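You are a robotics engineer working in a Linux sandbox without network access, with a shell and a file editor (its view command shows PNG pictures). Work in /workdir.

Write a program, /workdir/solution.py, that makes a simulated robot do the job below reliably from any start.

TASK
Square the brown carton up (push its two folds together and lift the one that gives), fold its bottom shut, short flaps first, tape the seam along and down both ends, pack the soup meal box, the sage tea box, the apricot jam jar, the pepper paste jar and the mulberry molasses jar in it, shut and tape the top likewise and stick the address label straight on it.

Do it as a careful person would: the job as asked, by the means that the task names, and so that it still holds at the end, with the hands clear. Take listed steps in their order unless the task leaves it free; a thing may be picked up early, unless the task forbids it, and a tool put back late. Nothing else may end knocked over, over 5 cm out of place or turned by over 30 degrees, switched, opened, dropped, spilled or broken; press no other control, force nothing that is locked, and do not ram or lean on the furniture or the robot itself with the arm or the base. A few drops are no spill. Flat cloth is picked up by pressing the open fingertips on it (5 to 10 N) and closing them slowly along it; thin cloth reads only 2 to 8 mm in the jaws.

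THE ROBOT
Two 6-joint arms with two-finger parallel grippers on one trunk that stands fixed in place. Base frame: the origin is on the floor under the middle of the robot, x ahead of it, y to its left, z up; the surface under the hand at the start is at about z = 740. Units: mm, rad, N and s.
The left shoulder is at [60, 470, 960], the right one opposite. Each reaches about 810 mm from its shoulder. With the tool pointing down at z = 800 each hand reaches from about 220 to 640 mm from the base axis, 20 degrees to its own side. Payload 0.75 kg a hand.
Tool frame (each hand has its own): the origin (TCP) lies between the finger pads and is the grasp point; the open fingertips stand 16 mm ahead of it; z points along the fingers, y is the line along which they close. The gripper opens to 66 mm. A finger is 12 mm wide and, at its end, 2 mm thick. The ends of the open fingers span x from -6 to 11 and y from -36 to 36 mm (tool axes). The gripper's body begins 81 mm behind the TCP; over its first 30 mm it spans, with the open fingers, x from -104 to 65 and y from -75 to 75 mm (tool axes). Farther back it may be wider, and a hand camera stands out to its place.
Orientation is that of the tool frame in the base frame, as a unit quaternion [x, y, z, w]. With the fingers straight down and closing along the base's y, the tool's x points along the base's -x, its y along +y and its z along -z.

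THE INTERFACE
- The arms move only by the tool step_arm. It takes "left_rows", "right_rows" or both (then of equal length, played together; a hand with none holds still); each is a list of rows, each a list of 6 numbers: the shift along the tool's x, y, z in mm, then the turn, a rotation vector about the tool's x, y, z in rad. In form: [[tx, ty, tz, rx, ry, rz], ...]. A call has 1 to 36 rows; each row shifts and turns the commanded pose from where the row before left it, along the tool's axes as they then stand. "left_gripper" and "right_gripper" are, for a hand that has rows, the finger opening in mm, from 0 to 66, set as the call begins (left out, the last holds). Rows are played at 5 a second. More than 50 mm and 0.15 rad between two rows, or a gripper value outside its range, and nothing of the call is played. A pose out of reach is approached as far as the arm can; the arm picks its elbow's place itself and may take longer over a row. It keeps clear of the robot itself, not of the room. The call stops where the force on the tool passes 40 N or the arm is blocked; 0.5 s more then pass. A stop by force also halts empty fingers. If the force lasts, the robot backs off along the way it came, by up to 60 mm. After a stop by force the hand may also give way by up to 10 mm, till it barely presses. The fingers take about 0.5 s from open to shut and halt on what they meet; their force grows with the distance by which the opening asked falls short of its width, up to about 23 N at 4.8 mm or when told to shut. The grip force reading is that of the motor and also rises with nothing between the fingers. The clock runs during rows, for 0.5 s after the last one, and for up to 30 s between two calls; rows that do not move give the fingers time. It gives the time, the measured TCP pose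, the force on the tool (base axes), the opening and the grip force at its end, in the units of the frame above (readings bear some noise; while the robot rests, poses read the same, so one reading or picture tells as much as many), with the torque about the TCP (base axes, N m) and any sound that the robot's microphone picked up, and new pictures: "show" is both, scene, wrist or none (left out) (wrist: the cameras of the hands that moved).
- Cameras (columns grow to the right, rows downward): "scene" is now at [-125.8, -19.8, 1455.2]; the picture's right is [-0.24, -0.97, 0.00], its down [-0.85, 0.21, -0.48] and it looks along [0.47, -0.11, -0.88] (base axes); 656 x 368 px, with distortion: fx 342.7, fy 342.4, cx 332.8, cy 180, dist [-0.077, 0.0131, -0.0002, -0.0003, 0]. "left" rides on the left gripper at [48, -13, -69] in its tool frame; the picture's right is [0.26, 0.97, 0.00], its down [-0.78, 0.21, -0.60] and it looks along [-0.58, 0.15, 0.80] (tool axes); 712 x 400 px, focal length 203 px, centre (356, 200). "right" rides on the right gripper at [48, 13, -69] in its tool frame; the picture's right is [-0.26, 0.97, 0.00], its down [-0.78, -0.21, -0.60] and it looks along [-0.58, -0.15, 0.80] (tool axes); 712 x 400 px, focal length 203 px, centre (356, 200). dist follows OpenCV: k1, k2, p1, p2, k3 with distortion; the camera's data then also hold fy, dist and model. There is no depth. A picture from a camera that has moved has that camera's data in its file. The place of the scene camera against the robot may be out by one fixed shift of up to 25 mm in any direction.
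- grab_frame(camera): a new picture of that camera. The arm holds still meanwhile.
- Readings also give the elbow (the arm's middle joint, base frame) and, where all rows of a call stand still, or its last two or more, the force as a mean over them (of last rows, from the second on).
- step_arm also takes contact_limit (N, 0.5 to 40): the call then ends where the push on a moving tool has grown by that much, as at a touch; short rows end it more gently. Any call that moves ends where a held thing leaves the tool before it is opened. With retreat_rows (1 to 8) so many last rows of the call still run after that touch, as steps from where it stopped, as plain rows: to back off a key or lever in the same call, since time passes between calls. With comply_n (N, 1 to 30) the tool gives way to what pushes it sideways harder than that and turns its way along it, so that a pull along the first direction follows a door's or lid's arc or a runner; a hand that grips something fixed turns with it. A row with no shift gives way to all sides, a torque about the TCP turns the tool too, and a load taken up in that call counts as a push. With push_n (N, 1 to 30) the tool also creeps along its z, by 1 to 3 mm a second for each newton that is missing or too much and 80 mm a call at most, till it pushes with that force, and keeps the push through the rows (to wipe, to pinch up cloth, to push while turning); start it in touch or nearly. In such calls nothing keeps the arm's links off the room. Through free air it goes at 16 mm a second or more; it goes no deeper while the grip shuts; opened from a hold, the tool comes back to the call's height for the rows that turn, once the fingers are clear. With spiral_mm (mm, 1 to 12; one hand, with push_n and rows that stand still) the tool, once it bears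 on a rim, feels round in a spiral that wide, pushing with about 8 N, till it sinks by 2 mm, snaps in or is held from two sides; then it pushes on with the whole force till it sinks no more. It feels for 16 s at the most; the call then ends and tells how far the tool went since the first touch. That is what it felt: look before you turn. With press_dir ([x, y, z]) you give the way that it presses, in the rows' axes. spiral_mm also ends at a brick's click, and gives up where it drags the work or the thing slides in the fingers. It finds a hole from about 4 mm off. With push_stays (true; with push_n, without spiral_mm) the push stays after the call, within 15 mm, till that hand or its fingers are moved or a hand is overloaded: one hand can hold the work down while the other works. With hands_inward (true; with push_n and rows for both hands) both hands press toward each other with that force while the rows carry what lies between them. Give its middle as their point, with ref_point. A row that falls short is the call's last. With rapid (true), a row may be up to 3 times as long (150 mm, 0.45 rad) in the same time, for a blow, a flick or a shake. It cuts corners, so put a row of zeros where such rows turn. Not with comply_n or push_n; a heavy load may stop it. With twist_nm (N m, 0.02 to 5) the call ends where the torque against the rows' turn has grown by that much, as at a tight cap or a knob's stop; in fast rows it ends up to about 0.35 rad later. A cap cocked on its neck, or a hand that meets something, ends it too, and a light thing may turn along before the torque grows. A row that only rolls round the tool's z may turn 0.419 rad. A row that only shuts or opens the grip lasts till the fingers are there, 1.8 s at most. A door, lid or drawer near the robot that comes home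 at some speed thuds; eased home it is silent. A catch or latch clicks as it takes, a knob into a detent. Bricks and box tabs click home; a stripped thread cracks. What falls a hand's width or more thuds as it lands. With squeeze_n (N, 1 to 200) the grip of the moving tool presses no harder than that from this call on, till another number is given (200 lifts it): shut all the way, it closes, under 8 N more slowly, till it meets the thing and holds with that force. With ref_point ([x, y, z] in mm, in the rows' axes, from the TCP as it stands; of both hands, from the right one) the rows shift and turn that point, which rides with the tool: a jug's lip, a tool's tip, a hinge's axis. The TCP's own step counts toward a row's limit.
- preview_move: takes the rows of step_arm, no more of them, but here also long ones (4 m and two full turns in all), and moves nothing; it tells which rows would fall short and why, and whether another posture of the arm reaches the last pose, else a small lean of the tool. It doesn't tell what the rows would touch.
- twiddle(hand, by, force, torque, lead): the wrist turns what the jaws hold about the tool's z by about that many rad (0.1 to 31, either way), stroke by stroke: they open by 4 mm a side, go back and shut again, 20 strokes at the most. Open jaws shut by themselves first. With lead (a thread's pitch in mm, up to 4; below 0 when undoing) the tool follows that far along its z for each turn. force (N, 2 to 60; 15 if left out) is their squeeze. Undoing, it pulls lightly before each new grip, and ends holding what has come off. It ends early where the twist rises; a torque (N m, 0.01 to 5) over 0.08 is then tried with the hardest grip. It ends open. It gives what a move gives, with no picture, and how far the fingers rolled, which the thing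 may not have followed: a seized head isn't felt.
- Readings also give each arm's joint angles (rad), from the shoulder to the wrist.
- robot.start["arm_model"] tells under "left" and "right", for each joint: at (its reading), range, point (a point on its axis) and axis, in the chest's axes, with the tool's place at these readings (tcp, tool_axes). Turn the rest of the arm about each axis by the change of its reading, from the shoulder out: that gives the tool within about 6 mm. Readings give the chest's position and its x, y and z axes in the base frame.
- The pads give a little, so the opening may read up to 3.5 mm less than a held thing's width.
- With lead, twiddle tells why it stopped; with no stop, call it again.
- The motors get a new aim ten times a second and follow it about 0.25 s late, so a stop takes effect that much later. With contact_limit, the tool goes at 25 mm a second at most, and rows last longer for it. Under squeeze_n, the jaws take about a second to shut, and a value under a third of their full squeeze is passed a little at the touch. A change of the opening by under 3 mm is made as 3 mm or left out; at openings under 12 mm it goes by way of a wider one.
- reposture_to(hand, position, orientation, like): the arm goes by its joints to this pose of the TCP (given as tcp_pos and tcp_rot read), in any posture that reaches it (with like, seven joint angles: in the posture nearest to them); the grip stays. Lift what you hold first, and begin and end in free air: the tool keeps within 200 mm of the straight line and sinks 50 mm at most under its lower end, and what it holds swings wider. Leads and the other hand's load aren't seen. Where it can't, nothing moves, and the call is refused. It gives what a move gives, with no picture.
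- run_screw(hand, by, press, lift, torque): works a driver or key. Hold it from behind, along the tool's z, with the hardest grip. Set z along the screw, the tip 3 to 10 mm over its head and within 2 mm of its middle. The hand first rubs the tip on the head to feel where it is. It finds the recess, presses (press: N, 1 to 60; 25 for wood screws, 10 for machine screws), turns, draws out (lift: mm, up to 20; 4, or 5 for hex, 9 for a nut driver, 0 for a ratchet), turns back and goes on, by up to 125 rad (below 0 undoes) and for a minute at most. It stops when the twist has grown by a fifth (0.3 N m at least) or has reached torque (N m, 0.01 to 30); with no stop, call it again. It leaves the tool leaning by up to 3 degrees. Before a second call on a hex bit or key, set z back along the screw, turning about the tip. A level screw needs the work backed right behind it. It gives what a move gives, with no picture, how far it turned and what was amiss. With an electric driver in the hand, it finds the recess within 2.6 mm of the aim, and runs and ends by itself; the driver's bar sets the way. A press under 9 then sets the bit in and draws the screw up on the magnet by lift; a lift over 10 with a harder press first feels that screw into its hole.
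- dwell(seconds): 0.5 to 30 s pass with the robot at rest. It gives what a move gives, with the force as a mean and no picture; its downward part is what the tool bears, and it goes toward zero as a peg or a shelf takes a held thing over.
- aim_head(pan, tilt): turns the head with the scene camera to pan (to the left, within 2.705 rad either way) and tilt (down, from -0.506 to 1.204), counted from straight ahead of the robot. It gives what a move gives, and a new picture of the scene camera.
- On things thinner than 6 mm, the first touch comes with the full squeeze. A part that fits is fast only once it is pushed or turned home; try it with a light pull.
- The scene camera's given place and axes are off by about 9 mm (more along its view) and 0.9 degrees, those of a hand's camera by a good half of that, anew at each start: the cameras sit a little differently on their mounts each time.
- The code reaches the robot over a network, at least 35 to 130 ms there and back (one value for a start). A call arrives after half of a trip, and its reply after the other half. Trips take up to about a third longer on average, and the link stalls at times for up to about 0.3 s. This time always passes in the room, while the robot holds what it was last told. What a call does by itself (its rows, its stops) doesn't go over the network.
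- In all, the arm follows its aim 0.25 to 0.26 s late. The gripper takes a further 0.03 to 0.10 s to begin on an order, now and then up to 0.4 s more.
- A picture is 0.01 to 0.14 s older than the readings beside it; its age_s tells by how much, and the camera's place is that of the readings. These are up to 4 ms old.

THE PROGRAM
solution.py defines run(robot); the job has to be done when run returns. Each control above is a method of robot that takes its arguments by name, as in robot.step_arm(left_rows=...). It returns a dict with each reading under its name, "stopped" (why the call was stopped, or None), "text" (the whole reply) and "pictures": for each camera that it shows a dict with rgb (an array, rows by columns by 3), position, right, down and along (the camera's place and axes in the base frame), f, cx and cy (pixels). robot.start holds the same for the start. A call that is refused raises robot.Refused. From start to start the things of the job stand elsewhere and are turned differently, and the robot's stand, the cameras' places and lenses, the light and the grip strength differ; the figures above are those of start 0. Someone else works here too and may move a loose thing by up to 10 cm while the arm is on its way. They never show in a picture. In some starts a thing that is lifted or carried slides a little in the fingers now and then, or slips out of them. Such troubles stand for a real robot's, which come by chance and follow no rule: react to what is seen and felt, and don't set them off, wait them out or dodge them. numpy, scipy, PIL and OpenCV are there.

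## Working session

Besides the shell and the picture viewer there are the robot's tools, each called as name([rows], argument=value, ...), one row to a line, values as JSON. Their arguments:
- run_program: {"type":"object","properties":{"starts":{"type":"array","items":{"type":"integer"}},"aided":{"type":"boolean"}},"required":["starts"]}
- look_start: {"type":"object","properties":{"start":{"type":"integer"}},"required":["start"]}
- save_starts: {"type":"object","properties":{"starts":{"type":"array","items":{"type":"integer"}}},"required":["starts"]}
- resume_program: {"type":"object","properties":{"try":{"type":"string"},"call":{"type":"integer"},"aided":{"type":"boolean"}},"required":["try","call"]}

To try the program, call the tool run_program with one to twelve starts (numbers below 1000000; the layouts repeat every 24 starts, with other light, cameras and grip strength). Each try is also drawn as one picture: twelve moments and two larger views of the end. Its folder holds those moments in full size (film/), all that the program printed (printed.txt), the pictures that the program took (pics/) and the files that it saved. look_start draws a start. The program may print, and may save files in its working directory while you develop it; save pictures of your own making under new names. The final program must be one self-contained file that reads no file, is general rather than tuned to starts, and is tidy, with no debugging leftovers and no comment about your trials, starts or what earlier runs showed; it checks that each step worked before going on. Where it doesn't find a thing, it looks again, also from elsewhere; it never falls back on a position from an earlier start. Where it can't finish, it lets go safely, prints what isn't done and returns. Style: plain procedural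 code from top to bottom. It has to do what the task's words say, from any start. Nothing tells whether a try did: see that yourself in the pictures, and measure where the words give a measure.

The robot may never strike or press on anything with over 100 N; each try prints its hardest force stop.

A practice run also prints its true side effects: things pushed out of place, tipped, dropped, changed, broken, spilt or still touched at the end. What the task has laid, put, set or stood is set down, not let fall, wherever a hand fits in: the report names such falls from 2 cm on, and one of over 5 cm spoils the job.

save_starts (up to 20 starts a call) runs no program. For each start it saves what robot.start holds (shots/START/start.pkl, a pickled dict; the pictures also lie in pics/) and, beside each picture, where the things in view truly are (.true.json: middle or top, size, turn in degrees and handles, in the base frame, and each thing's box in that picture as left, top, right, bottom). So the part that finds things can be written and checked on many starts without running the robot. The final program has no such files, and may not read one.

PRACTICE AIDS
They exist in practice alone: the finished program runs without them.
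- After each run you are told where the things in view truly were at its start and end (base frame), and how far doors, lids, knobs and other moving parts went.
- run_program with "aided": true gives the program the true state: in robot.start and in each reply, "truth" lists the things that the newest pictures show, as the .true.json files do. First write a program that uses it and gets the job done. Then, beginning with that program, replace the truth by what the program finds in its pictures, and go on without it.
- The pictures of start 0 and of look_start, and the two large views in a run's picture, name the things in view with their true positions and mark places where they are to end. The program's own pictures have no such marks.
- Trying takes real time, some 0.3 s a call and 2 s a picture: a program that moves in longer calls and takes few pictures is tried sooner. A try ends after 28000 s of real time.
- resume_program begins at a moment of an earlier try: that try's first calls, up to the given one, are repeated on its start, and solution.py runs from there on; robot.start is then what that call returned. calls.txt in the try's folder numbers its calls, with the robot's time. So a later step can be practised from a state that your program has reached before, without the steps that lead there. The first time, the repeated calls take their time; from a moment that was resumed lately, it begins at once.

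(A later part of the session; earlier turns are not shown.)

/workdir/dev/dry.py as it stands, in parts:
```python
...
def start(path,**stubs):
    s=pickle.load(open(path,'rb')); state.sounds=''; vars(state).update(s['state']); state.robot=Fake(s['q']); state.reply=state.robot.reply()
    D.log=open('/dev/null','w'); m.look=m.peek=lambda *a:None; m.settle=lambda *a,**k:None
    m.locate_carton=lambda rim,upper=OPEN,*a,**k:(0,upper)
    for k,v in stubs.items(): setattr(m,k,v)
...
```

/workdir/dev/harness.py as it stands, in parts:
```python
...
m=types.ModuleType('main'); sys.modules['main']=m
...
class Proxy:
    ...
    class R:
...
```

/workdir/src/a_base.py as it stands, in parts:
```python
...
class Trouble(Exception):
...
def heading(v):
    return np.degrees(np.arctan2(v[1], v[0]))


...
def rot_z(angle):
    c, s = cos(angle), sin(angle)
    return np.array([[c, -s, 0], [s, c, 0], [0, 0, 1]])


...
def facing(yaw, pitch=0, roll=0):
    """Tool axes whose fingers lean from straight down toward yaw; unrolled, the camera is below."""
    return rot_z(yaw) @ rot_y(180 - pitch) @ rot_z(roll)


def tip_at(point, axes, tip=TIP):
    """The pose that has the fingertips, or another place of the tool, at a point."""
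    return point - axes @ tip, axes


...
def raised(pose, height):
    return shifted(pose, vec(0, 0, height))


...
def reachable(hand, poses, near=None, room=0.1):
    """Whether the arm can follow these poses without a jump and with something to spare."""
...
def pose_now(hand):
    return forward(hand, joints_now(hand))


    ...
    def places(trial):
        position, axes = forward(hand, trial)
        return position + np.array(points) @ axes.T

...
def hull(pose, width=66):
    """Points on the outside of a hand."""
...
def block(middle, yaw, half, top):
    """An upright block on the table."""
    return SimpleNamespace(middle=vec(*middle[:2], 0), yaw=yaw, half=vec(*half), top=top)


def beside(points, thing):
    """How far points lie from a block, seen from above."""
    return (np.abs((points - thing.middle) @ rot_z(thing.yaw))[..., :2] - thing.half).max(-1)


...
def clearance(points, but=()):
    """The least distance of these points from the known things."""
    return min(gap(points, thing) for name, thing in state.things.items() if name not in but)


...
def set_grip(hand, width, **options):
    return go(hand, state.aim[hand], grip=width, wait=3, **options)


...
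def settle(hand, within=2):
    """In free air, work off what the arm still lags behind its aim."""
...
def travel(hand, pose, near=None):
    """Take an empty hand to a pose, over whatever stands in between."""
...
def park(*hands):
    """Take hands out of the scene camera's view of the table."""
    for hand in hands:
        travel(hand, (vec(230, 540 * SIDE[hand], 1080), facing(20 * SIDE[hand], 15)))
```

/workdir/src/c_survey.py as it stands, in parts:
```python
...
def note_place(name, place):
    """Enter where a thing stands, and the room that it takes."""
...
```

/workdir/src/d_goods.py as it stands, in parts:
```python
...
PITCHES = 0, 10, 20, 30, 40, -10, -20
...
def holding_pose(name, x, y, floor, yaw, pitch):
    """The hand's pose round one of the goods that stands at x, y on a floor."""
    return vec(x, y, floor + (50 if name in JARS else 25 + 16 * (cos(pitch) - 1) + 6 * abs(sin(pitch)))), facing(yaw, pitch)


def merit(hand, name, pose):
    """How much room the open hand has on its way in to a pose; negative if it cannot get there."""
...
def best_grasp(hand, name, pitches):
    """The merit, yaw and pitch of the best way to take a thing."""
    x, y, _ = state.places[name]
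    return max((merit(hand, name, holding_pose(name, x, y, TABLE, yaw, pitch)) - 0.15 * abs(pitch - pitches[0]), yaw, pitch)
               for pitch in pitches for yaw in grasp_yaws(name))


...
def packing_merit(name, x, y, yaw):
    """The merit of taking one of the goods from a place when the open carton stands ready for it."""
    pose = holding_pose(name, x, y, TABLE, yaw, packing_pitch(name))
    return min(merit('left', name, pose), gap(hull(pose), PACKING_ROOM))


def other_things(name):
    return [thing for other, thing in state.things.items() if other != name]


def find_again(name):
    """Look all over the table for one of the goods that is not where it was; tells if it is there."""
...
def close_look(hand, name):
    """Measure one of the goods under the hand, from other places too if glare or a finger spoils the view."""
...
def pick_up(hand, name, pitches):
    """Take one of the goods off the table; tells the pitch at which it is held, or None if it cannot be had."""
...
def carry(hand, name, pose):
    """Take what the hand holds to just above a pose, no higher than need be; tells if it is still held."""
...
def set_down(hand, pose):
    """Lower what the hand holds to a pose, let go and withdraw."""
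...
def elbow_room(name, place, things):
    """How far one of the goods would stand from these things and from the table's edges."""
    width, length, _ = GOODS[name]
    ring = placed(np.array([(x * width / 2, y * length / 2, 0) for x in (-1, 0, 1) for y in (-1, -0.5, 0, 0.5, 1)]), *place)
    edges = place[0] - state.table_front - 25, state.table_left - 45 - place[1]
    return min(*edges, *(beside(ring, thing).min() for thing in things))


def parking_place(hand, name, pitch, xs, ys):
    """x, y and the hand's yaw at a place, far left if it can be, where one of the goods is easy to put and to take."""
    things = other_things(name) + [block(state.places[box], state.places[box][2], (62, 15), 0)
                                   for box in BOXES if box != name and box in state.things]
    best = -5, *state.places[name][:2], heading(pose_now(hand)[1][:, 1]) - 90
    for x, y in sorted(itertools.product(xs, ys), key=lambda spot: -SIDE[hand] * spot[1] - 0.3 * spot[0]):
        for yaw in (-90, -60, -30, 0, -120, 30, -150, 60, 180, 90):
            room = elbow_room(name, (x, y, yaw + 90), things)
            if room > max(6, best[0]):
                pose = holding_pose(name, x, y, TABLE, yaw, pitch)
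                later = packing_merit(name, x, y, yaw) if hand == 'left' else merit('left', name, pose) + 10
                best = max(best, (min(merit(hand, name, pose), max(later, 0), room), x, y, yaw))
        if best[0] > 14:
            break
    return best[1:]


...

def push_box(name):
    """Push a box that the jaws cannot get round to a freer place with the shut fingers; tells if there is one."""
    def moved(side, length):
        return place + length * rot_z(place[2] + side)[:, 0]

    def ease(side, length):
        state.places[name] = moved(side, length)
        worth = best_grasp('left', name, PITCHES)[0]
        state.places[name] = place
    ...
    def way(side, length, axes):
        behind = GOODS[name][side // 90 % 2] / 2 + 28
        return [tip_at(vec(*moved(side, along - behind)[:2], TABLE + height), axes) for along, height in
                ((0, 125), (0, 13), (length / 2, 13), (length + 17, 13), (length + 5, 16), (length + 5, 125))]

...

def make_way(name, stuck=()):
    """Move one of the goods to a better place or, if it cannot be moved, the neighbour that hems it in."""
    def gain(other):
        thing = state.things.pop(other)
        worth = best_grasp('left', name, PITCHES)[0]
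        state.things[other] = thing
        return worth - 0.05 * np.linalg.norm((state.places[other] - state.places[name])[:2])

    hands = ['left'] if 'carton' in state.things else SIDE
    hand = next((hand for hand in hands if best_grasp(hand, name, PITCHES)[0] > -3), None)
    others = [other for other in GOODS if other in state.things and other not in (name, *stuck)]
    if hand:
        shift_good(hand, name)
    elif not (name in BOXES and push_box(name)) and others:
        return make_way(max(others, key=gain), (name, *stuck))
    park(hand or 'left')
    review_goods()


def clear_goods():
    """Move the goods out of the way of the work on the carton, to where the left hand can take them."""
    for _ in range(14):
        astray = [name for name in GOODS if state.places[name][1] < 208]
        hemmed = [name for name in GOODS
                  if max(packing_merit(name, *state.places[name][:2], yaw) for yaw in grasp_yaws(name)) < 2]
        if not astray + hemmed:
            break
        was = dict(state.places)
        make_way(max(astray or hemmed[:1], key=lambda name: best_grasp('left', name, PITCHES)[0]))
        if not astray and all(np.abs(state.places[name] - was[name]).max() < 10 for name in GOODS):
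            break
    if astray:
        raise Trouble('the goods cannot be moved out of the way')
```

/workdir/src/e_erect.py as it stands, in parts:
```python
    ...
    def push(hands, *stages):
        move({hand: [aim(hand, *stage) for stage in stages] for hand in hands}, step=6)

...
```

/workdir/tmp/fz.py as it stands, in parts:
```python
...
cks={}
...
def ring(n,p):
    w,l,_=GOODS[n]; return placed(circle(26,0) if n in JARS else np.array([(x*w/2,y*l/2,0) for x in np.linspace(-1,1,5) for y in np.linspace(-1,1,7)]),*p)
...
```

run_program(starts=[14,38,40], aided=true)

```text
start 14: the program ran to its end; ended at 427 s after 278 calls; force stops 0; side effects: none; picture: runs/176_start14/film.png
truly, at the start (base frame, mm): brown carton middle [438.0, -266.0, 742.0], turned -70.0 degrees; soup meal box middle [443.0, -70.0, 754.0], turned -4.0 degrees; brown carton inside top [396.0, -281.0, 818.0], turned -70.0 degrees; sage tea box middle [420.0, 81.0, 753.0], turned 11.0 degrees; apricot jam jar middle [321.0, -96.0, 770.0], turned -81.0 degrees; pepper paste jar middle [320.0, 182.0, 770.0], turned 177.0 degrees; mulberry molasses jar middle [325.0, -11.0, 770.0], turned -1.0 degrees; address label middle [582.0, -34.0, 815.0], turned -75.0 degrees; brown carton front bottom flap middle [354.0, -296.0, 742.0], turned to 0.0 degrees (shut 90.0, open 0.0); brown carton back bottom flap middle [405.0, -437.0, 751.0], turned to 0.0 degrees (shut 90.0, open 0.0); brown carton left bottom flap middle [346.0, -261.0, 748.0], turned to 0.0 degrees (shut 90.0, open 0.0); brown carton back wall middle [489.0, -406.0, 751.0], turned to 178.0 degrees (shut 90.0, open 0.0); brown carton left wall middle [426.0, -233.0, 748.0], turned to 2.0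 degrees (shut 90.0, open 0.0); brown carton front top flap middle [521.0, -235.0, 742.0], turned to 0.0 degrees (shut 90.0, open 0.0); brown carton back top flap middle [572.0, -376.0, 751.0], turned to 0.0 degrees (shut 90.0, open 0.0); brown carton left top flap middle [506.0, -204.0, 748.0], turned to 0.0 degrees (shut 90.0, open 0.0)
truly, at the end (base frame, mm): brown carton middle [438.0, -266.0, 742.0], turned -70.0 degrees; soup meal box middle [466.0, 72.0, 754.0], turned -22.0 degrees; brown carton inside top [396.0, -281.0, 818.0], turned -70.0 degrees; sage tea box middle [397.0, 284.0, 753.0], turned 60.0 degrees; apricot jam jar middle [317.0, 253.0, 770.0], turned 38.0 degrees; pepper paste jar middle [576.0, 283.0, 770.0], turned 132.0 degrees; mulberry molasses jar middle [494.0, 283.0, 770.0], turned 75.0 degrees; address label middle [582.0, -34.0, 815.0], turned -75.0 degrees; brown carton back bottom flap middle [405.0, -437.0, 751.0], turned to 0.0 degrees (shut 90.0, open 0.0); red tape gun middle [464.0, -656.0, 769.0], turned 10.0 degrees; brown carton front bottom flap middle [354.0, -296.0, 742.0], turned to 0.0 degrees (shut 90.0, open 0.0); brown carton back wall middle [489.0, -406.0, 751.0], turned to 178.0 degrees (shut 90.0, open 0.0); brown carton left bottom flap middle [346.0, -261.0, 748.0], turned to 0.0 degrees (shut 90.0, open 0.0)
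truly, parts that move: brown carton front bottom flap turns from 90 (shut) to 0 (open) degrees: 0 at the start, 0 to 0 on the way, 0 at the end; brown carton back bottom flap turns from 90 (shut) to 0 (open) degrees: 0 at the start, 0 to 0 on the way, 0 at the end; brown carton left bottom flap turns from 90 (shut) to 0 (open) degrees: 0 at the start, 0 to 0 on the way, 0 at the end; brown carton back wall turns from 90 (shut) to 0 (open) degrees: 178 at the start, 178 to 178 on the way, 178 at the end; brown carton left wall turns from 90 (shut) to 0 (open) degrees: 2 at the start, 2 to 2 on the way, 2 at the end; brown carton front top flap turns from 90 (shut) to 0 (open) degrees: 0 at the start, 0 to 0 on the way, 0 at the end; brown carton back top flap turns from 90 (shut) to 0 (open) degrees: 0 at the start, 0 to 0 on the way, 0 at the end; brown carton left top flap turns from 90 (shut) to 0 (open) degrees: 0 at the start, 0 to 0 on the way, 0 at the end
FAILED clear_goods Trouble('the goods cannot be moved out of the way') [('clear_goods', 267)]
get_ready 3 calibrate 48 survey 49 failed 277

start 38: the program ran to its end; ended at 442 s after 280 calls; force stops 0; side effects: none; picture: runs/176_start38/film.png
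truly, at the start (base frame, mm): brown carton middle [438.0, -266.0, 742.0], turned -70.0 degrees; soup meal box middle [443.0, -70.0, 754.0], turned -4.0 degrees; brown carton inside top [396.0, -281.0, 818.0], turned -70.0 degrees; sage tea box middle [420.0, 81.0, 753.0], turned 11.0 degrees; apricot jam jar middle [321.0, -96.0, 770.0], turned -81.0 degrees; pepper paste jar middle [320.0, 182.0, 770.0], turned 177.0 degrees; mulberry molasses jar middle [325.0, -11.0, 770.0], turned -1.0 degrees; address label middle [582.0, -34.0, 815.0], turned -75.0 degrees; brown carton left bottom flap middle [346.0, -261.0, 748.0], turned to 0.0 degrees (shut 90.0, open 0.0); brown carton front bottom flap middle [354.0, -296.0, 742.0], turned to 0.0 degrees (shut 90.0, open 0.0); brown carton left wall middle [426.0, -233.0, 748.0], turned to 2.0 degrees (shut 90.0, open 0.0); brown carton left top flap middle [506.0, -204.0, 748.0], turned to 0.0 degrees (shut 90.0, open 0.0); brown carton back bottom flap middle [405.0, -437.0, 751.0], turned to 0.0 degrees (shut 90.0, open 0.0); brown carton front top flap middle [521.0, -235.0, 742.0], turned to 0.0 degrees (shut 90.0, open 0.0); brown carton back wall middle [489.0, -406.0, 751.0], turned to 178.0 degrees (shut 90.0, open 0.0); brown carton back top flap middle [572.0, -376.0, 751.0], turned to 0.0 degrees (shut 90.0, open 0.0)
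truly, at the end (base frame, mm): brown carton middle [438.0, -266.0, 742.0], turned -70.0 degrees; soup meal box middle [386.0, -35.0, 754.0], turned -120.0 degrees; brown carton inside top [396.0, -281.0, 818.0], turned -70.0 degrees; sage tea box middle [400.0, 279.0, 753.0], turned 60.0 degrees; apricot jam jar middle [318.0, 250.0, 770.0], turned 36.0 degrees; pepper paste jar middle [577.0, 278.0, 770.0], turned 133.0 degrees; mulberry molasses jar middle [498.0, 281.0, 770.0], turned 75.0 degrees; address label middle [582.0, -34.0, 815.0], turned -75.0 degrees; brown carton back bottom flap middle [405.0, -437.0, 751.0], turned to 0.0 degrees (shut 90.0, open 0.0); red tape gun middle [464.0, -656.0, 769.0], turned 10.0 degrees; brown carton front bottom flap middle [354.0, -296.0, 742.0], turned to 0.0 degrees (shut 90.0, open 0.0); brown carton back wall middle [489.0, -406.0, 751.0], turned to 178.0 degrees (shut 90.0, open 0.0); brown carton left bottom flap middle [346.0, -261.0, 748.0], turned to 0.0 degrees (shut 90.0, open 0.0)
truly, parts that move: brown carton left bottom flap turns from 90 (shut) to 0 (open) degrees: 0 at the start, 0 to 0 on the way, 0 at the end; brown carton front bottom flap turns from 90 (shut) to 0 (open) degrees: 0 at the start, 0 to 0 on the way, 0 at the end; brown carton left wall turns from 90 (shut) to 0 (open) degrees: 2 at the start, 2 to 2 on the way, 2 at the end; brown carton left top flap turns from 90 (shut) to 0 (open) degrees: 0 at the start, 0 to 0 on the way, 0 at the end; brown carton back bottom flap turns from 90 (shut) to 0 (open) degrees: 0 at the start, 0 to 0 on the way, 0 at the end; brown carton front top flap turns from 90 (shut) to 0 (open) degrees: 0 at the start, 0 to 0 on the way, 0 at the end;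 brown carton back wall turns from 90 (shut) to 0 (open) degrees: 178 at the start, 178 to 178 on the way, 178 at the end; brown carton back top flap turns from 90 (shut) to 0 (open) degrees: 0 at the start, 0 to 0 on the way, 0 at the end
FAILED clear_goods Trouble('the goods cannot be moved out of the way') [('clear_goods', 267)]
get_ready 3 calibrate 48 survey 49 failed 279

start 40: the program ran to its end; ended at 1495 s after 732 calls; force stops 0; side effects: none; picture: runs/176_start40/film.png
truly, at the start (base frame, mm): brown carton middle [445.0, -275.0, 742.0], turned -90.0 degrees; soup meal box middle [455.0, -85.0, 754.0], turned -90.0 degrees; brown carton inside top [400.0, -275.0, 818.0], turned -90.0 degrees; sage tea box middle [452.0, 31.0, 753.0], turned 57.0 degrees; apricot jam jar middle [340.0, -100.0, 770.0], turned -90.0 degrees; pepper paste jar middle [334.0, 30.0, 770.0], turned -124.0 degrees; mulberry molasses jar middle [317.0, 144.0, 770.0], turned 124.0 degrees; address label middle [570.0, -65.0, 815.0], turned -90.0 degrees; brown carton left wall middle [445.0, -240.0, 748.0], turned to 2.0 degrees (shut 90.0, open 0.0); brown carton left bottom flap middle [360.0, -240.0, 748.0], turned to 0.0 degrees (shut 90.0, open 0.0); brown carton front bottom flap middle [356.0, -275.0, 742.0], turned to 0.0 degrees (shut 90.0, open 0.0); brown carton back wall middle [445.0, -425.0, 751.0], turned to 178.0 degrees (shut 90.0, open 0.0); brown carton back bottom flap middle [356.0, -425.0, 751.0], turned to 0.0 degrees (shut 90.0, open 0.0); brown carton left top flap middle [530.0, -240.0, 748.0], turned to 0.0 degrees (shut 90.0, open 0.0); brown carton front top flap middle [534.0, -275.0, 742.0], turned to 0.0 degrees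 (shut 90.0, open 0.0); brown carton back top flap middle [534.0, -425.0, 751.0], turned to 0.0 degrees (shut 90.0, open 0.0)
truly, at the end (base frame, mm): brown carton middle [426.0, -52.0, 792.0], turned -91.0 degrees; address label middle [382.0, -46.0, 845.0], turned 178.0 degrees; red tape gun middle [468.0, -660.0, 769.0], turned 10.0 degrees
truly, parts that move: brown carton left wall turns from 90 (shut) to 0 (open) degrees: 2 at the start, 2 to 135.1 on the way, 89.9 at the end; brown carton left bottom flap turns from 90 (shut) to 0 (open) degrees: 0 at the start, 0 to 106.2 on the way, 89.7 at the end; brown carton front bottom flap turns from 90 (shut) to 0 (open) degrees: 0 at the start, 0 to 90.3 on the way, 90 at the end; brown carton back wall turns from 90 (shut) to 0 (open) degrees: 178 at the start, 45 to 178 on the way, 90.1 at the end; brown carton back bottom flap turns from 90 (shut) to 0 (open) degrees: 0 at the start, -15.8 to 90.3 on the way, 90 at the end; brown carton left top flap turns from 90 (shut) to 0 (open) degrees: 0 at the start, -103 to 103.8 on the way, 90 at the end; brown carton front top flap turns from 90 (shut) to 0 (open) degrees: 0 at the start, -98.5 to 90.3 on the way, 90.2 at the end; brown carton back top flap turns from 90 (shut) to 0 (open) degrees: 0 at the start, -94.6 to 90.3 on the way, 90.3 at the end
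#235 fold_short_flaps.both l[ 311 -113  938] F[-1  1  1] w34 r[ 314 -275  942] F[-1 -1  1] w35 STOP stopped in row 3 (right hand): the held thing left the tool; the comma
#238 fold_short_flaps.both l[ 312 -111  933] F[0 3 1] w24 r[ 316 -277  936] F[-1 -2  3] w27 STOP stopped in row 4 (left hand): the held thing left the tool; the comman
get_ready 3 calibrate 48 survey 49 clear_goods 150 square_up 213 stand_bottom_up 225 fold_shut 268 tape 389 turn_over 407 stand_top_up 419 spread_flaps 441 pack 460 pack 479 pack 499 pack 523 pack 543 slide_carton 550 fold_shut 602 tape 668 stick_label 730
```

```bash
cd /workdir; ls tmp/*.py | tr '\n' ' '; grep -l "clear_goods" tmp/*.py; ls runs/174_start1[246]/st | tr '\n' ' '
```

```text
tmp/a.py tmp/ba.py tmp/c1.py tmp/c2.py tmp/c3.py tmp/c4.py tmp/c5.py tmp/c6.py tmp/cal1.py tmp/cal2.py tmp/ceval.py tmp/crep.py tmp/cset.py tmp/d1.py tmp/d2.py tmp/d3.py tmp/d4.py tmp/d5.py tmp/d6.py tmp/d7.py tmp/d8.py tmp/dist.py tmp/drop.py tmp/drop2.py tmp/fz.py tmp/g1.py tmp/g2.py tmp/g3.py tmp/g4.py tmp/g5.py tmp/gfit.py tmp/gm.py tmp/gm2.py tmp/gm3.py tmp/jm.py tmp/lc.py tmp/lf.py tmp/mg.py tmp/pk.py tmp/q.py tmp/r1.py tmp/ro.py tmp/ro2.py tmp/ro3.py tmp/rw.py tmp/sfm.py tmp/solution_v1.py tmp/solution_v2.py tmp/stiff.py tmp/t.py tmp/t1.py tmp/t2.py tmp/t3.py tmp/t4.py tmp/t5.py tmp/t6.py tmp/tedge.py tmp/v.py tmp/whole.py tmp/d4.py
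tmp/fz.py
tmp/r1.py
tmp/solution_v1.py
tmp/solution_v2.py
runs/174_start12/st: 0003.pkl 0048.pkl 0049.pkl 0161.pkl 0217.pkl 0229.pkl 0272.pkl 0338.pkl 0356.pkl 0368.pkl 0390.pkl 0409.pkl 0429.pkl 0448.pkl 0467.pkl 0490.pkl 0497.pkl 0550.pkl 0616.pkl 0667.pkl  runs/174_start14/st: 0003.pkl 0048.pkl 0049.pkl 0262.pkl  runs/174_start16/st: 0003.pkl 0049.pkl 0050.pkl 0149.pkl 0210.pkl 0222.pkl 0264.pkl 0330.pkl 0348.pkl 0360.pkl 0382.pkl 0403.pkl 0423.pkl 0444.pkl 0468.pkl 0488.pkl 0495.pkl 0548.pkl 0615.pkl 0675.pkl 
```

```bash
cd /workdir; cat tmp/fz.py; cat tmp/r1.py | head -40
```

```text
import sys,glob,random; sys.path.insert(0,'/workdir/dev')
from dry import *
# abstract fuzz of clear_goods + pack with one thing moved
cks={}
for r in sorted(glob.glob('/workdir/runs/14[1-9]_*')+glob.glob('/workdir/runs/15*')):
    try: n=int(re.search(r'== survey: call (\d+)',open(r+'/log.txt').read()).group(1))
    except Exception: continue
    s=pickle.load(open(r+'/st/%04d.pkl'%n,'rb'))
    if 'table_left' in s['state']: cks[int(r.split('start')[1])%24]=r+'/st/%04d.pkl'%n
def ring(n,p):
    w,l,_=GOODS[n]; return placed(circle(26,0) if n in JARS else np.array([(x*w/2,y*l/2,0) for x in np.linspace(-1,1,5) for y in np.linspace(-1,1,7)]),*p)
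for seed in range(int(sys.argv[1]),int(sys.argv[2])):
    rnd=random.Random(seed); lay=rnd.choice(sorted(cks)); t0=time.time(); log=[]; count=[0]; when=rnd.randrange(1,9)
    def close(hand,name):
        count[0]+=1; p=state.places[name].copy()
        if count[0]==when:
            for _ in range(200):
                a,d=rnd.uniform(0,360),rnd.uniform(35,100); q=p+vec(d*cos(a),d*sin(a),0); R=ring(name,q)
                if R[:,0].min()>state.table_front+5 and R[:,1].max()<state.table_left-5 and min(beside(R,t).min() for t in other_things(name))>2:
                    log.append('MOVED %s'%q.round()); return q
        return p
    start(cks[lay],close_look=close,is_holding=lambda *a:True,review_goods=lambda:None,is_packed=lambda n:True)
    if seed%2:  # new places for the goods
        for n in GOODS: del state.things[n]
        for n in GOODS:
            while True:
                q=vec(rnd.uniform(max(290,state.table_front+50),500),rnd.uniform(20,300),rnd.uniform(-180,180))
                if min(beside(ring(n,q),t).min() for t in state.things.values())>rnd.uniform(15,30): break
            note_place(n,q)
    if not hasattr(m,'_sg'): m._sg=m.shift_good
    def sg(h,n): a=state.places[n].round(); m._sg(h,n); log.append('%s:%s %s>%s'%(h[0],n[:4],a[:2].astype(int),state.places[n][:2].round().astype(int)))
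    m.shift_good=sg
    if not hasattr(m,'_db'): m._db=m.drag_box
    def db(n): a=state.places[n].round(); r=m._db(n); log.append('drag%d:%s %s>%s'%(r,n[:4],a.astype(int),state.places[n][:2].round().astype(int))); return r
    m.drag_box=db; m.touch_down=lambda h,p:(go(h,p),0)[1]
    try:
        m.clear_goods(); log.append('|'); del state.things['flat carton']
        state.carton=vec(np.clip(state.table_front+90,348,366),-26,0); state.things['carton']=block(state.carton,0,(135,175),TABLE+150)
        for n in GOODS: m.pack(n)
        ok='ok'
    except Trouble as e: ok='FAIL %s'%e
    print(seed,'lay',lay,ok,'%ds'%(time.time()-t0),sum(':' in l for l in log),' '.join(dict.fromkeys(log)) if ok!='ok' else '',flush=True)
    if len(sys.argv)>3:
        print(state.table_front,state.table_left,{k:v.round() for k,v in state.places.items()})
        for n in GOODS:
            if n in state.things: print(n,best_grasp('left',n,PITCHES),best_grasp('right',n,PITCHES))
        print(state.things['leaflet'])
import sys,glob; sys.path.insert(0,'/workdir/dev')
from harness import *
D.log=open('/dev/null','w')
n=0
for r in sorted(glob.glob('/workdir/runs/14[12]_*')):
    L=open(r+'/log.txt').read().split('\n'); stage=''
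    for l in L:
        if l.startswith('== '): stage=l.split()[1][:-1]
        if l.startswith('#') and 'views_from_elsewhere.look' in l and stage in('clear_goods','spread_flaps','pack','turn_over'):
            f=r+'/im/%03ds.png'%int(l.split()[0][1:])
            v=load(f); m.look=lambda *a:v
            state.table_front=200
            state.places={k:vec(*t.middle[:2],t.yaw) for k,t in state.things.items() if k in GOODS}
            for k in list(state.places):
                if k in D.truth and C(k)[1]<150: del state.things[k],state.places[k]
            old=dict(state.places); m.review_goods(); m.look=look
            for k in old:
                n+=1
                e0,e1=(np.linalg.norm(p[:2]-C(k)[:2]) for p in (old[k],state.places[k]))
                if e0>10 or e1>10 or old[k] is not state.places[k]: print(f[-25:],k,C(k),'%.0f %.0f'%(e0,e1),old[k] is state.places[k])
print(n)
```

```bash
cd /workdir; cp src/d_goods.py tmp/d_goods_before.py; python3 - <<'E'
p='src/d_goods.py'; s=open(p).read()
a=s.index('def parking_place'); b=s.index('def push_box')
s=s[:a]+'''def in_the_way(x, y):
    """Whether one of the goods would stand where the carton is worked on."""
    return y < (208 if x < 550 else 110)


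def parking_spots(hand, name):
    """Where a hand may put one of the goods, best first: the left one far left, the right one where the left can take it."""
    if hand == 'right':
        return sorted(itertools.product(range(280, 501, 20), range(-40, 201, 20)), key=lambda spot: spot[1] - 0.3 * spot[0])
    spots = itertools.product(range(260, 581, 20), np.arange(state.table_left - 62, 100, -15))
    return sorted((spot for spot in spots if not in_the_way(spot[0] - 5, spot[1] - 5)),
                  key=lambda spot: -spot[1] + spot[0] * (-0.8 if name in JARS else 0.2))


def parking_place(hand, name, pitch):
    """x, y and the hand's yaw at a place where one of the goods is easy to put and to take."""
    things = other_things(name) + [block(state.places[box], state.places[box][2], (62, 15), 0)
                                   for box in BOXES if box != name and box in state.things]
    best = -5, *state.places[name][:2], heading(pose_now(hand)[1][:, 1]) - 90
    for x, y in parking_spots(hand, name):
        for yaw in (-90, -60, -30, 0, -120, 30, -150, 60, 180, 90):
            room = elbow_room(name, (x, y, yaw + 90), things)
            if room > max(6, best[0]):
                pose = holding_pose(name, x, y, TABLE, yaw, pitch)
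                later = packing_merit(name, x, y, yaw) if hand == 'left' else merit('left', name, pose) + 10
                best = max(best, (min(merit(hand, name, pose), max(later, 0), room), x, y, yaw))
        if best[0] > 14:
            break
    return best[1:]


def shift_good(hand, name):
    """Move one of the goods out of the way."""
    pitch = pick_up(hand, name, PITCHES)
    if pitch is not None:
        x, y, yaw = parking_place(hand, name, pitch)
        pose = holding_pose(name, x, y, TABLE, yaw, pitch)
        if carry(hand, name, pose):
            set_down(hand, pose)
            note_place(name, (x, y, yaw + 90))
        else:
            find_again(name)


'''+s[b:]
s=s.replace("astray = [name for name in GOODS if state.places[name][1] < 208]","astray = [name for name in GOODS if in_the_way(*state.places[name][:2])]")
open(p,'w').write(s)
p='tmp/fz.py'; s=open(p).read()
s=s.replace("glob.glob('/workdir/runs/14[1-9]_*')+glob.glob('/workdir/runs/15*')","glob.glob('/workdir/runs/14[1-9]_*')+glob.glob('/workdir/runs/15*')+glob.glob('/workdir/runs/17[04]*')")
s=s.replace("lay=rnd.choice(sorted(cks))","lay=rnd.choice(sorted(cks)+[12,14,16]*6)")
s=s.replace("drag_box","push_box").replace("rnd.uniform(20,300)","rnd.uniform(state.table_left-480,state.table_left-150)")
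open(p,'w').write(s)
E
python3 dev/lint.py; (timeout 550 python3 tmp/fz.py 0 40 > tmp/fz0.txt 2>&1 &  timeout 550 python3 tmp/fz.py 100 140 > tmp/fz1.txt 2>&1; wait); cat tmp/fz0.txt tmp/fz1.txt | cut -c1-420 | awk '$4=="ok"{printf "%s:%s/%s/%s ",$1,$3,$5,$6; next}{print "\n"$0}'
```

```text
unused []
state never set set() | long lines 0 | size 97958 lines 2113
0:12/6s/6 1:8/3s/3 2:3/2s/3 3:12/3s/4 
4 lay 12 FAIL the goods cannot be moved out of the way 7s 23 l:mulb [342 194]>[580 336] l:apri [340 -37]>[500 336] l:pepp [342  61]>[580 261] l:sage [445 112]>[300 336] MOVED [490.   5. -20.] r:soup [442 -32]>[490   5] drag0:soup [490   5 -20]>[490   5] l:pepp [580 261]>[580 261]
5:14/3s/5 6:5/4s/6 7:16/3s/5 8:16/3s/6 9:16/3s/5 10:2/2s/3 11:14/2s/5 12:12/4s/6 13:14/3s/5 14:6/3s/5 15:14/4s/5 16:16/3s/6 17:16/4s/5 18:11/2s/3 19:2/2s/3 20:9/3s/5 21:10/2s/3 22:8/2s/4 23:12/3s/5 24:12/4s/6 25:12/4s/5 26:12/4s/6 27:12/3s/5 28:7/3s/5 29:4/2s/3 30:12/4s/6 31:0/2s/4 32:4/2s/3 33:10/2s/4 34:14/5s/6 35:12/5s/5 36:12/7s/6 37:5/4s/4 38:16/7s/7 39:14/7s/6 100:9/3s/5 101:12/3s/5 102:9/3s/5 103:16/3s/5 104:1/2s/4 105:14/3s/5 106:12/5s/6 107:12/5s/5 108:8/4s/5 109:16/4s/5 110:12/4s/6 111:14/3s/5 112:12/4s/6 113:1/2s/2 114:12/5s/6 115:12/3s/5 116:14/5s/6 117:12/3s/4 118:11/2s/3 119:12/2s/3 120:16/3s/6 121:5/2s/3 122:16/4s/6 123:3/4s/4 124:16/3s/6 125:12/2s/4 126:3/2s/3 127:2/4s/4 128:12/4s/6 129:16/2s/5 130:12/4s/6 131:16/3s/5 132:16/3s/6 133:14/3s/5 134:12/5s/6 135:16/6s/5 136:12/7s/6 137:4/4s/3 138:12/5s/7 139:0/5s/5 
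```

```bash
cd /workdir; cat > tmp/fzp.py <<'E'
import sys,glob,random; sys.path.insert(0,'/workdir/dev')
from dry import *
src=open('/workdir/tmp/fz.py').read()
exec(src[src.index('cks={}'):src.index('for seed in')])
for seed in range(int(sys.argv[1]),int(sys.argv[2])):
    rnd=random.Random(seed); lay=rnd.choice(sorted(cks)+[12,14,16]*4); log=[]
    start(cks[lay],close_look=lambda h,n:state.places[n].copy(),is_holding=lambda *a:True,review_goods=lambda:None,is_packed=lambda n:True)
    n='soup meal box'; p=state.places[n].copy()
    for _ in range(3000):
        a,d=rnd.uniform(0,360),rnd.uniform(35,100); q=p+vec(d*cos(a),d*sin(a),rnd.uniform(-25,25)); R=ring(n,q)
        if R[:,0].min()>state.table_front+5 and min(beside(R,t).min() for t in other_things(n))>-2 and min(beside(R,state.things[k]).min() for k in('label','leaflet','flat carton'))<15: break
    else: continue
    note_place(n,q)
    if not hasattr(m,'_sg'): m._sg=m.shift_good; m._db=m.push_box
    def sg(h,n): a=state.places[n].round(); m._sg(h,n); log.append('%s:%s'%(h[0],n[:4]))
    def db(n): a=state.places[n].round(); r=m._db(n); log.append('push%d:%s %s>%s'%(r,n[:4],a.astype(int),state.places[n][:2].round().astype(int))); return r
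    m.shift_good=sg; m.push_box=db
    try: m.clear_goods(); ok='ok'
    except Trouble as e: ok='FAIL %s'%e
    print(seed,'lay',lay,ok,len(log),sum('push1' in l for l in log),' '.join(dict.fromkeys(log)) if ok!='ok' else '',state.places['label'].round() if ok!='ok' else '',flush=True)
E
cat > tmp/fzrun <<'E'
#!/bin/bash
(timeout 550 python3 tmp/$1 $2 $(($2+$3)) > tmp/fz0.txt 2>&1 &  timeout 550 python3 tmp/$1 $(($2+$3)) $(($2+2*$3)) > tmp/fz1.txt 2>&1; wait); cat tmp/fz0.txt tmp/fz1.txt | cut -c1-330 | awk '$4=="ok"{n++; if($6>0)p++; next}{print $0}END{print n" ok "p}'
E
chmod +x tmp/fzrun; tmp/fzrun fzp.py 0 60
```

```text
6 lay 14 FAIL the goods cannot be moved out of the way 24 0 l:pepp l:mulb l:sage l:apri push0:soup [491 -56   3]>[491 -56] [581. -30.  15.]
11 lay 16 FAIL the goods cannot be moved out of the way 36 0 l:pepp l:mulb l:apri push0:sage [450  38  58]>[450  38] push0:soup [ 458  -27 -113]>[458 -27] [564. -57.   1.]
24 lay 14 FAIL the goods cannot be moved out of the way 24 0 l:pepp l:mulb l:sage l:apri push0:soup [493 -58  -2]>[493 -58] [581. -30.  15.]
31 lay 0 FAIL the goods cannot be moved out of the way 25 0 l:mulb l:sage l:pepp push0:soup [414  -8 -22]>[414  -8] l:apri [519. -11.   0.]
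34 lay 14 FAIL the goods cannot be moved out of the way 24 0 l:pepp l:mulb l:sage l:apri push0:soup [478 -20  19]>[478 -20] [581. -30.  15.]
41 lay 12 FAIL the goods cannot be moved out of the way 24 0 l:mulb l:apri l:pepp l:sage push0:soup [493 -29   5]>[493 -29] [592.  35.  -9.]
47 lay 11 FAIL the goods cannot be moved out of the way 26 0 l:mulb l:sage push0:soup [480 -29  97]>[480 -29] l:apri l:pepp [540.  73.  -1.]
53 lay 14 FAIL the goods cannot be moved out of the way 24 0 l:pepp l:mulb l:sage l:apri push0:soup [488 -25  12]>[488 -25] [581. -30.  15.]
62 lay 12 FAIL the goods cannot be moved out of the way 24 0 l:mulb l:apri l:pepp l:sage push0:soup [487  55 -33]>[487  55] [592.  35.  -9.]
74 lay 14 FAIL the goods cannot be moved out of the way 24 0 l:pepp l:mulb l:sage l:apri push0:soup [488 -78   8]>[488 -78] [581. -30.  15.]
76 lay 11 FAIL the goods cannot be moved out of the way 26 0 l:mulb l:sage push0:soup [486 -19  76]>[486 -19] l:apri l:pepp [540.  73.  -1.]
86 lay 14 FAIL the goods cannot be moved out of the way 24 0 l:pepp l:mulb l:sage l:apri push0:soup [491 -69  14]>[491 -69] [581. -30.  15.]
97 lay 6 FAIL the goods cannot be moved out of the way 26 0 l:pepp l:apri push0:soup [529 -21  44]>[529 -21] l:sage l:mulb [610.  47.  21.]
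98 lay 11 FAIL the goods cannot be moved out of the way 26 0 l:mulb l:sage push0:soup [482 -21  95]>[482 -21] l:apri l:pepp [540.  73.  -1.]
103 lay 14 FAIL the goods cannot be moved out of the way 24 0 l:pepp l:mulb l:sage l:apri push0:soup [491 -25  18]>[491 -25] [581. -30.  15.]
105 lay 12 FAIL the goods cannot be moved out of the way 24 0 l:mulb l:apri l:pepp l:sage push0:soup [488  30 -28]>[488  30] [592.  35.  -9.]
106 lay 14 FAIL the goods cannot be moved out of the way 24 0 l:pepp l:mulb l:sage l:apri push0:soup [483 -46 -11]>[483 -46] [581. -30.  15.]
103 ok 21
```

```bash
cd /workdir; python3 - <<'E'
p='src/d_goods.py'; s=open(p).read()
a=s.index('def push_box'); b=s.index('def make_way')
s=s[:a]+'''def push_box(name, hands):
    """Push a box that the jaws cannot get round to a freer place with shut fingers; tells if there is a way to."""
    def moved(angle, length):
        return place + length * rot_z(place[2] + angle)[:, 0]

    def ease(angle, length):
        rooms = [elbow_room(name, moved(angle, part), other_things(name)) for part in np.linspace(0, length, 9)]
        if min(rooms) < min(rooms[0], 8) - 8:
            return -100
        state.places[name] = moved(angle, length)
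        worth = max(best_grasp(hand, name, PITCHES)[0] for hand in hands)
        state.places[name] = place
        return min(worth, 12)

    def way(angle, length, axes):
        behind = 28 + 0.5 / max(abs(cos(angle)) / GOODS[name][0], abs(sin(angle)) / GOODS[name][1])
        return [tip_at(vec(*moved(angle, along - behind)[:2], TABLE + height), axes) for along, height in
                ((0, 125), (0, 14), (length / 2, 14), (length + 17, 14), (length + 5, 17), (length + 5, 125))]

    def room(hand, *push):
        poses = way(*push)
        if not reachable(hand, poses):
            return -100
        return min(15, clearance(hull(poses[1], 0)), *(clearance(hull(pose, 0), [name]) for pose in poses))

    place = state.places[name]
    eases = {shift: ease(*shift) for shift in itertools.product(range(0, 360, 15), (50, 100))}
    pushes = [(hand, *shift, facing(yaw * SIDE[hand], pitch)) for shift in eases if eases[shift] > -3
              for hand in hands for pitch in (10, 30, 50) for yaw in (-30, -60, 0, -90, 30, -120, 60)]
    hand, *push = max(pushes, key=lambda p: eases[p[1:3]] + 2 * room(*p) - 6 * abs(sin(2 * p[1])), default=[None])
    if hand is None or room(hand, *push) < 0:
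        return False
    travel(hand, way(*push)[0])
    set_grip(hand, 66)
    seen = close_look(hand, name)
    if seen is None:
        find_again(name)
    elif np.linalg.norm(seen[:2] - place[:2]) > 20:
        note_place(name, seen)
    else:
        place = vec(*seen[:2], place[2])
        poses = way(*push)
        go(hand, raised(poses[1], 30), grip=0, step=15)
        settle(hand)
        go(hand, poses[1:4], step=8)
        go(hand, poses[4:], step=15)
        note_place(name, moved(*push[:2]))
    return True


'''+s[b:]
s=s.replace('push_box(name))','push_box(name, hands))').replace("    park(hand or 'left')\n","    park(*[hand] if hand else hands)\n")
open(p,'w').write(s)
for p in('tmp/fz.py','tmp/fzp.py'):
    s=open(p).read().replace('def db(n):','def db(n,h):').replace('m._db(n)','m._db(n,h)'); open(p,'w').write(s)
E
python3 dev/lint.py; time tmp/fzrun fzp.py 0 60
```

```text
unused []
state never set set() | long lines 0 | size 98082 lines 2115
120 ok 38
real	3m27.048s
user	6m43.859s
sys	0m0.359s
```

run_program(starts=[14,38], aided=true)

```text
start 14: the program ran to its end; ended at 1436 s after 749 calls; force stops 0; side effects: pc label is still touched; picture: runs/177_start14/film.png
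truly, at the start (base frame, mm): brown carton middle [438.0, -266.0, 742.0], turned -70.0 degrees; soup meal box middle [443.0, -70.0, 754.0], turned -4.0 degrees; brown carton inside top [396.0, -281.0, 818.0], turned -70.0 degrees; sage tea box middle [420.0, 81.0, 753.0], turned 11.0 degrees; apricot jam jar middle [321.0, -96.0, 770.0], turned -81.0 degrees; pepper paste jar middle [320.0, 182.0, 770.0], turned 177.0 degrees; mulberry molasses jar middle [325.0, -11.0, 770.0], turned -1.0 degrees; address label middle [582.0, -34.0, 815.0], turned -75.0 degrees; brown carton front bottom flap middle [354.0, -296.0, 742.0], turned to 0.0 degrees (shut 90.0, open 0.0); brown carton back bottom flap middle [405.0, -437.0, 751.0], turned to 0.0 degrees (shut 90.0, open 0.0); brown carton left bottom flap middle [346.0, -261.0, 748.0], turned to 0.0 degrees (shut 90.0, open 0.0); brown carton back wall middle [489.0, -406.0, 751.0], turned to 178.0 degrees (shut 90.0, open 0.0); brown carton left wall middle [426.0, -233.0, 748.0], turned to 2.0 degrees (shut 90.0, open 0.0); brown carton front top flap middle [521.0, -235.0, 742.0], turned to 0.0 degrees (shut 90.0, open 0.0); brown carton back top flap middle [572.0, -376.0, 751.0], turned to 0.0 degrees (shut 90.0, open 0.0); brown carton left top flap middle [506.0, -204.0, 748.0], turned to 0.0 degrees (shut 90.0, open 0.0)
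truly, at the end (base frame, mm): brown carton middle [432.0, -49.0, 792.0], turned -90.0 degrees; address label middle [385.0, -66.0, 947.0], turned 178.0 degrees; brown carton front top flap middle [394.0, -49.0, 843.0], turned to 90.2 degrees (shut 90.0, open 0.0); brown carton left top flap middle [355.0, 24.0, 839.0], turned to 89.9 degrees (shut 90.0, open 0.0); brown carton back top flap middle [317.0, -49.0, 843.0], turned to 90.2 degrees (shut 90.0, open 0.0); brown carton right top flap middle [355.0, -123.0, 839.0], turned to 89.9 degrees (shut 90.0, open 0.0); brown carton left wall middle [355.0, 63.0, 792.0], turned to 89.9 degrees (shut 90.0, open 0.0); brown carton back wall middle [278.0, -49.0, 792.0], turned to 90.1 degrees (shut 90.0, open 0.0); brown carton right wall middle [355.0, -161.0, 792.0], turned to 89.9 degrees (shut 90.0, open 0.0); brown carton left bottom flap middle [355.0, 24.0, 745.0], turned to 89.7 degrees (shut 90.0, open 0.0); label feeder middle [607.0, -27.0, 777.0], turned -75.0 degrees
truly, parts that move: brown carton front bottom flap turns from 90 (shut) to 0 (open) degrees: 0 at the start, 0 to 90.3 on the way, 90 at the end; brown carton back bottom flap turns from 90 (shut) to 0 (open) degrees: 0 at the start, -16.6 to 90.3 on the way, 90 at the end; brown carton left bottom flap turns from 90 (shut) to 0 (open) degrees: 0 at the start, 0 to 108.6 on the way, 89.7 at the end; brown carton back wall turns from 90 (shut) to 0 (open) degrees: 178 at the start, 45 to 178 on the way, 90.1 at the end; brown carton left wall turns from 90 (shut) to 0 (open) degrees: 2 at the start, 2 to 135.1 on the way, 89.9 at the end; brown carton front top flap turns from 90 (shut) to 0 (open) degrees: 0 at the start, -99.1 to 90.3 on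 the way, 90.2 at the end; brown carton back top flap turns from 90 (shut) to 0 (open) degrees: 0 at the start, -94.8 to 90.3 on the way, 90.2 at the end; brown carton left top flap turns from 90 (shut) to 0 (open) degrees: 0 at the start, -103.6 to 109.9 on the way, 89.9 at the end
#57 shift_good.carry l[362 201 821] F[ 1 -1  0] w0 STOP stopped in row 6 (left hand): the held thing left the tool; the comman
#625 fold_short_flaps.both l[ 324 -101  861] F[-2  2  0] w24 r[ 324 -267  860] F[-1  0  1] w24 STOP stopped in row 3 (left hand): the held thing left the tool; the comman
FAILED stick_label Trouble("a place is out of the left arm's reach") [('stick_label', 117), ('lay_label', 70), ('go', 324), ('_logged', 114), ('move', 283), ('orders_for', 273)]
get_ready 3 calibrate 48 survey 49 clear_goods 176 square_up 228 stand_bottom_up 240 fold_shut 281 tape 441 turn_over 459 stand_top_up 471 spread_flaps 493 pack 514 pack 533 pack 554 pack 575 pack 595 slide_carton 602 fold_shut 655 tape 721 failed 745

start 38: the program ran to its end; ended at 1352 s after 696 calls; force stops 0; side effects: none; picture: runs/177_start38/film.png
truly, at the start (base frame, mm): brown carton middle [438.0, -266.0, 742.0], turned -70.0 degrees; soup meal box middle [443.0, -70.0, 754.0], turned -4.0 degrees; brown carton inside top [396.0, -281.0, 818.0], turned -70.0 degrees; sage tea box middle [420.0, 81.0, 753.0], turned 11.0 degrees; apricot jam jar middle [321.0, -96.0, 770.0], turned -81.0 degrees; pepper paste jar middle [320.0, 182.0, 770.0], turned 177.0 degrees; mulberry molasses jar middle [325.0, -11.0, 770.0], turned -1.0 degrees; address label middle [582.0, -34.0, 815.0], turned -75.0 degrees; brown carton left bottom flap middle [346.0, -261.0, 748.0], turned to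 0.0 degrees (shut 90.0, open 0.0); brown carton front bottom flap middle [354.0, -296.0, 742.0], turned to 0.0 degrees (shut 90.0, open 0.0); brown carton left wall middle [426.0, -233.0, 748.0], turned to 2.0 degrees (shut 90.0, open 0.0); brown carton left top flap middle [506.0, -204.0, 748.0], turned to 0.0 degrees (shut 90.0, open 0.0); brown carton back bottom flap middle [405.0, -437.0, 751.0], turned to 0.0 degrees (shut 90.0, open 0.0); brown carton front top flap middle [521.0, -235.0, 742.0], turned to 0.0 degrees (shut 90.0, open 0.0); brown carton back wall middle [489.0, -406.0, 751.0], turned to 178.0 degrees (shut 90.0, open 0.0); brown carton back top flap middle [572.0, -376.0, 751.0], turned to 0.0 degrees (shut 90.0, open 0.0)
truly, at the end (base frame, mm): brown carton middle [428.0, -44.0, 792.0], turned -91.0 degrees; address label middle [380.0, -38.0, 845.0], turned 179.0 degrees; red tape gun middle [478.0, -655.0, 769.0], turned 11.0 degrees
truly, parts that move: brown carton left bottom flap turns from 90 (shut) to 0 (open) degrees: 0 at the start, 0 to 106.9 on the way, 89.7 at the end; brown carton front bottom flap turns from 90 (shut) to 0 (open) degrees: 0 at the start, -0.6 to 90.3 on the way, 90 at the end; brown carton left wall turns from 90 (shut) to 0 (open) degrees: 2 at the start, 2 to 135.1 on the way, 89.2 at the end; brown carton left top flap turns from 90 (shut) to 0 (open) degrees: 0 at the start, -104.2 to 108.9 on the way, 90 at the end; brown carton back bottom flap turns from 90 (shut) to 0 (open) degrees: 0 at the start, -16.1 to 90.3 on the way, 90 at the end; brown carton front top flap turns from 90 (shut) to 0 (open) degrees: 0 at the start, -95.9 to 90.3 on the way, 90.1 at the end; brown carton back wall turns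 from 90 (shut) to 0 (open) degrees: 178 at the start, 45 to 178 on the way, 90.8 at the end; brown carton back top flap turns from 90 (shut) to 0 (open) degrees: 0 at the start, -96.4 to 90.3 on the way, 90.3 at the end
#57 shift_good.carry l[351 198 821] F[ 1 -1  0] w0 STOP stopped in row 5 (left hand): the held thing left the tool; the comman
#89 shift_good.carry l[348  26 837] F[-4  6  0] w0 STOP stopped in row 5 (left hand): the held thing left the tool; the comman
#536 fold_short_flaps.both l[ 315 -100  861] F[-1  2 -1] w24 r[ 314 -265  859] F[ 0 -1  0] w25 STOP stopped in row 3 (left hand): the held thing left the tool; the comman
get_ready 3 calibrate 48 survey 49 clear_goods 178 square_up 229 stand_bottom_up 241 fold_shut 282 tape 348 turn_over 366 stand_top_up 378 spread_flaps 400 pack 419 pack 442 pack 462 pack 486 pack 506 slide_carton 513 fold_shut 566 tape 632 stick_label 694
```

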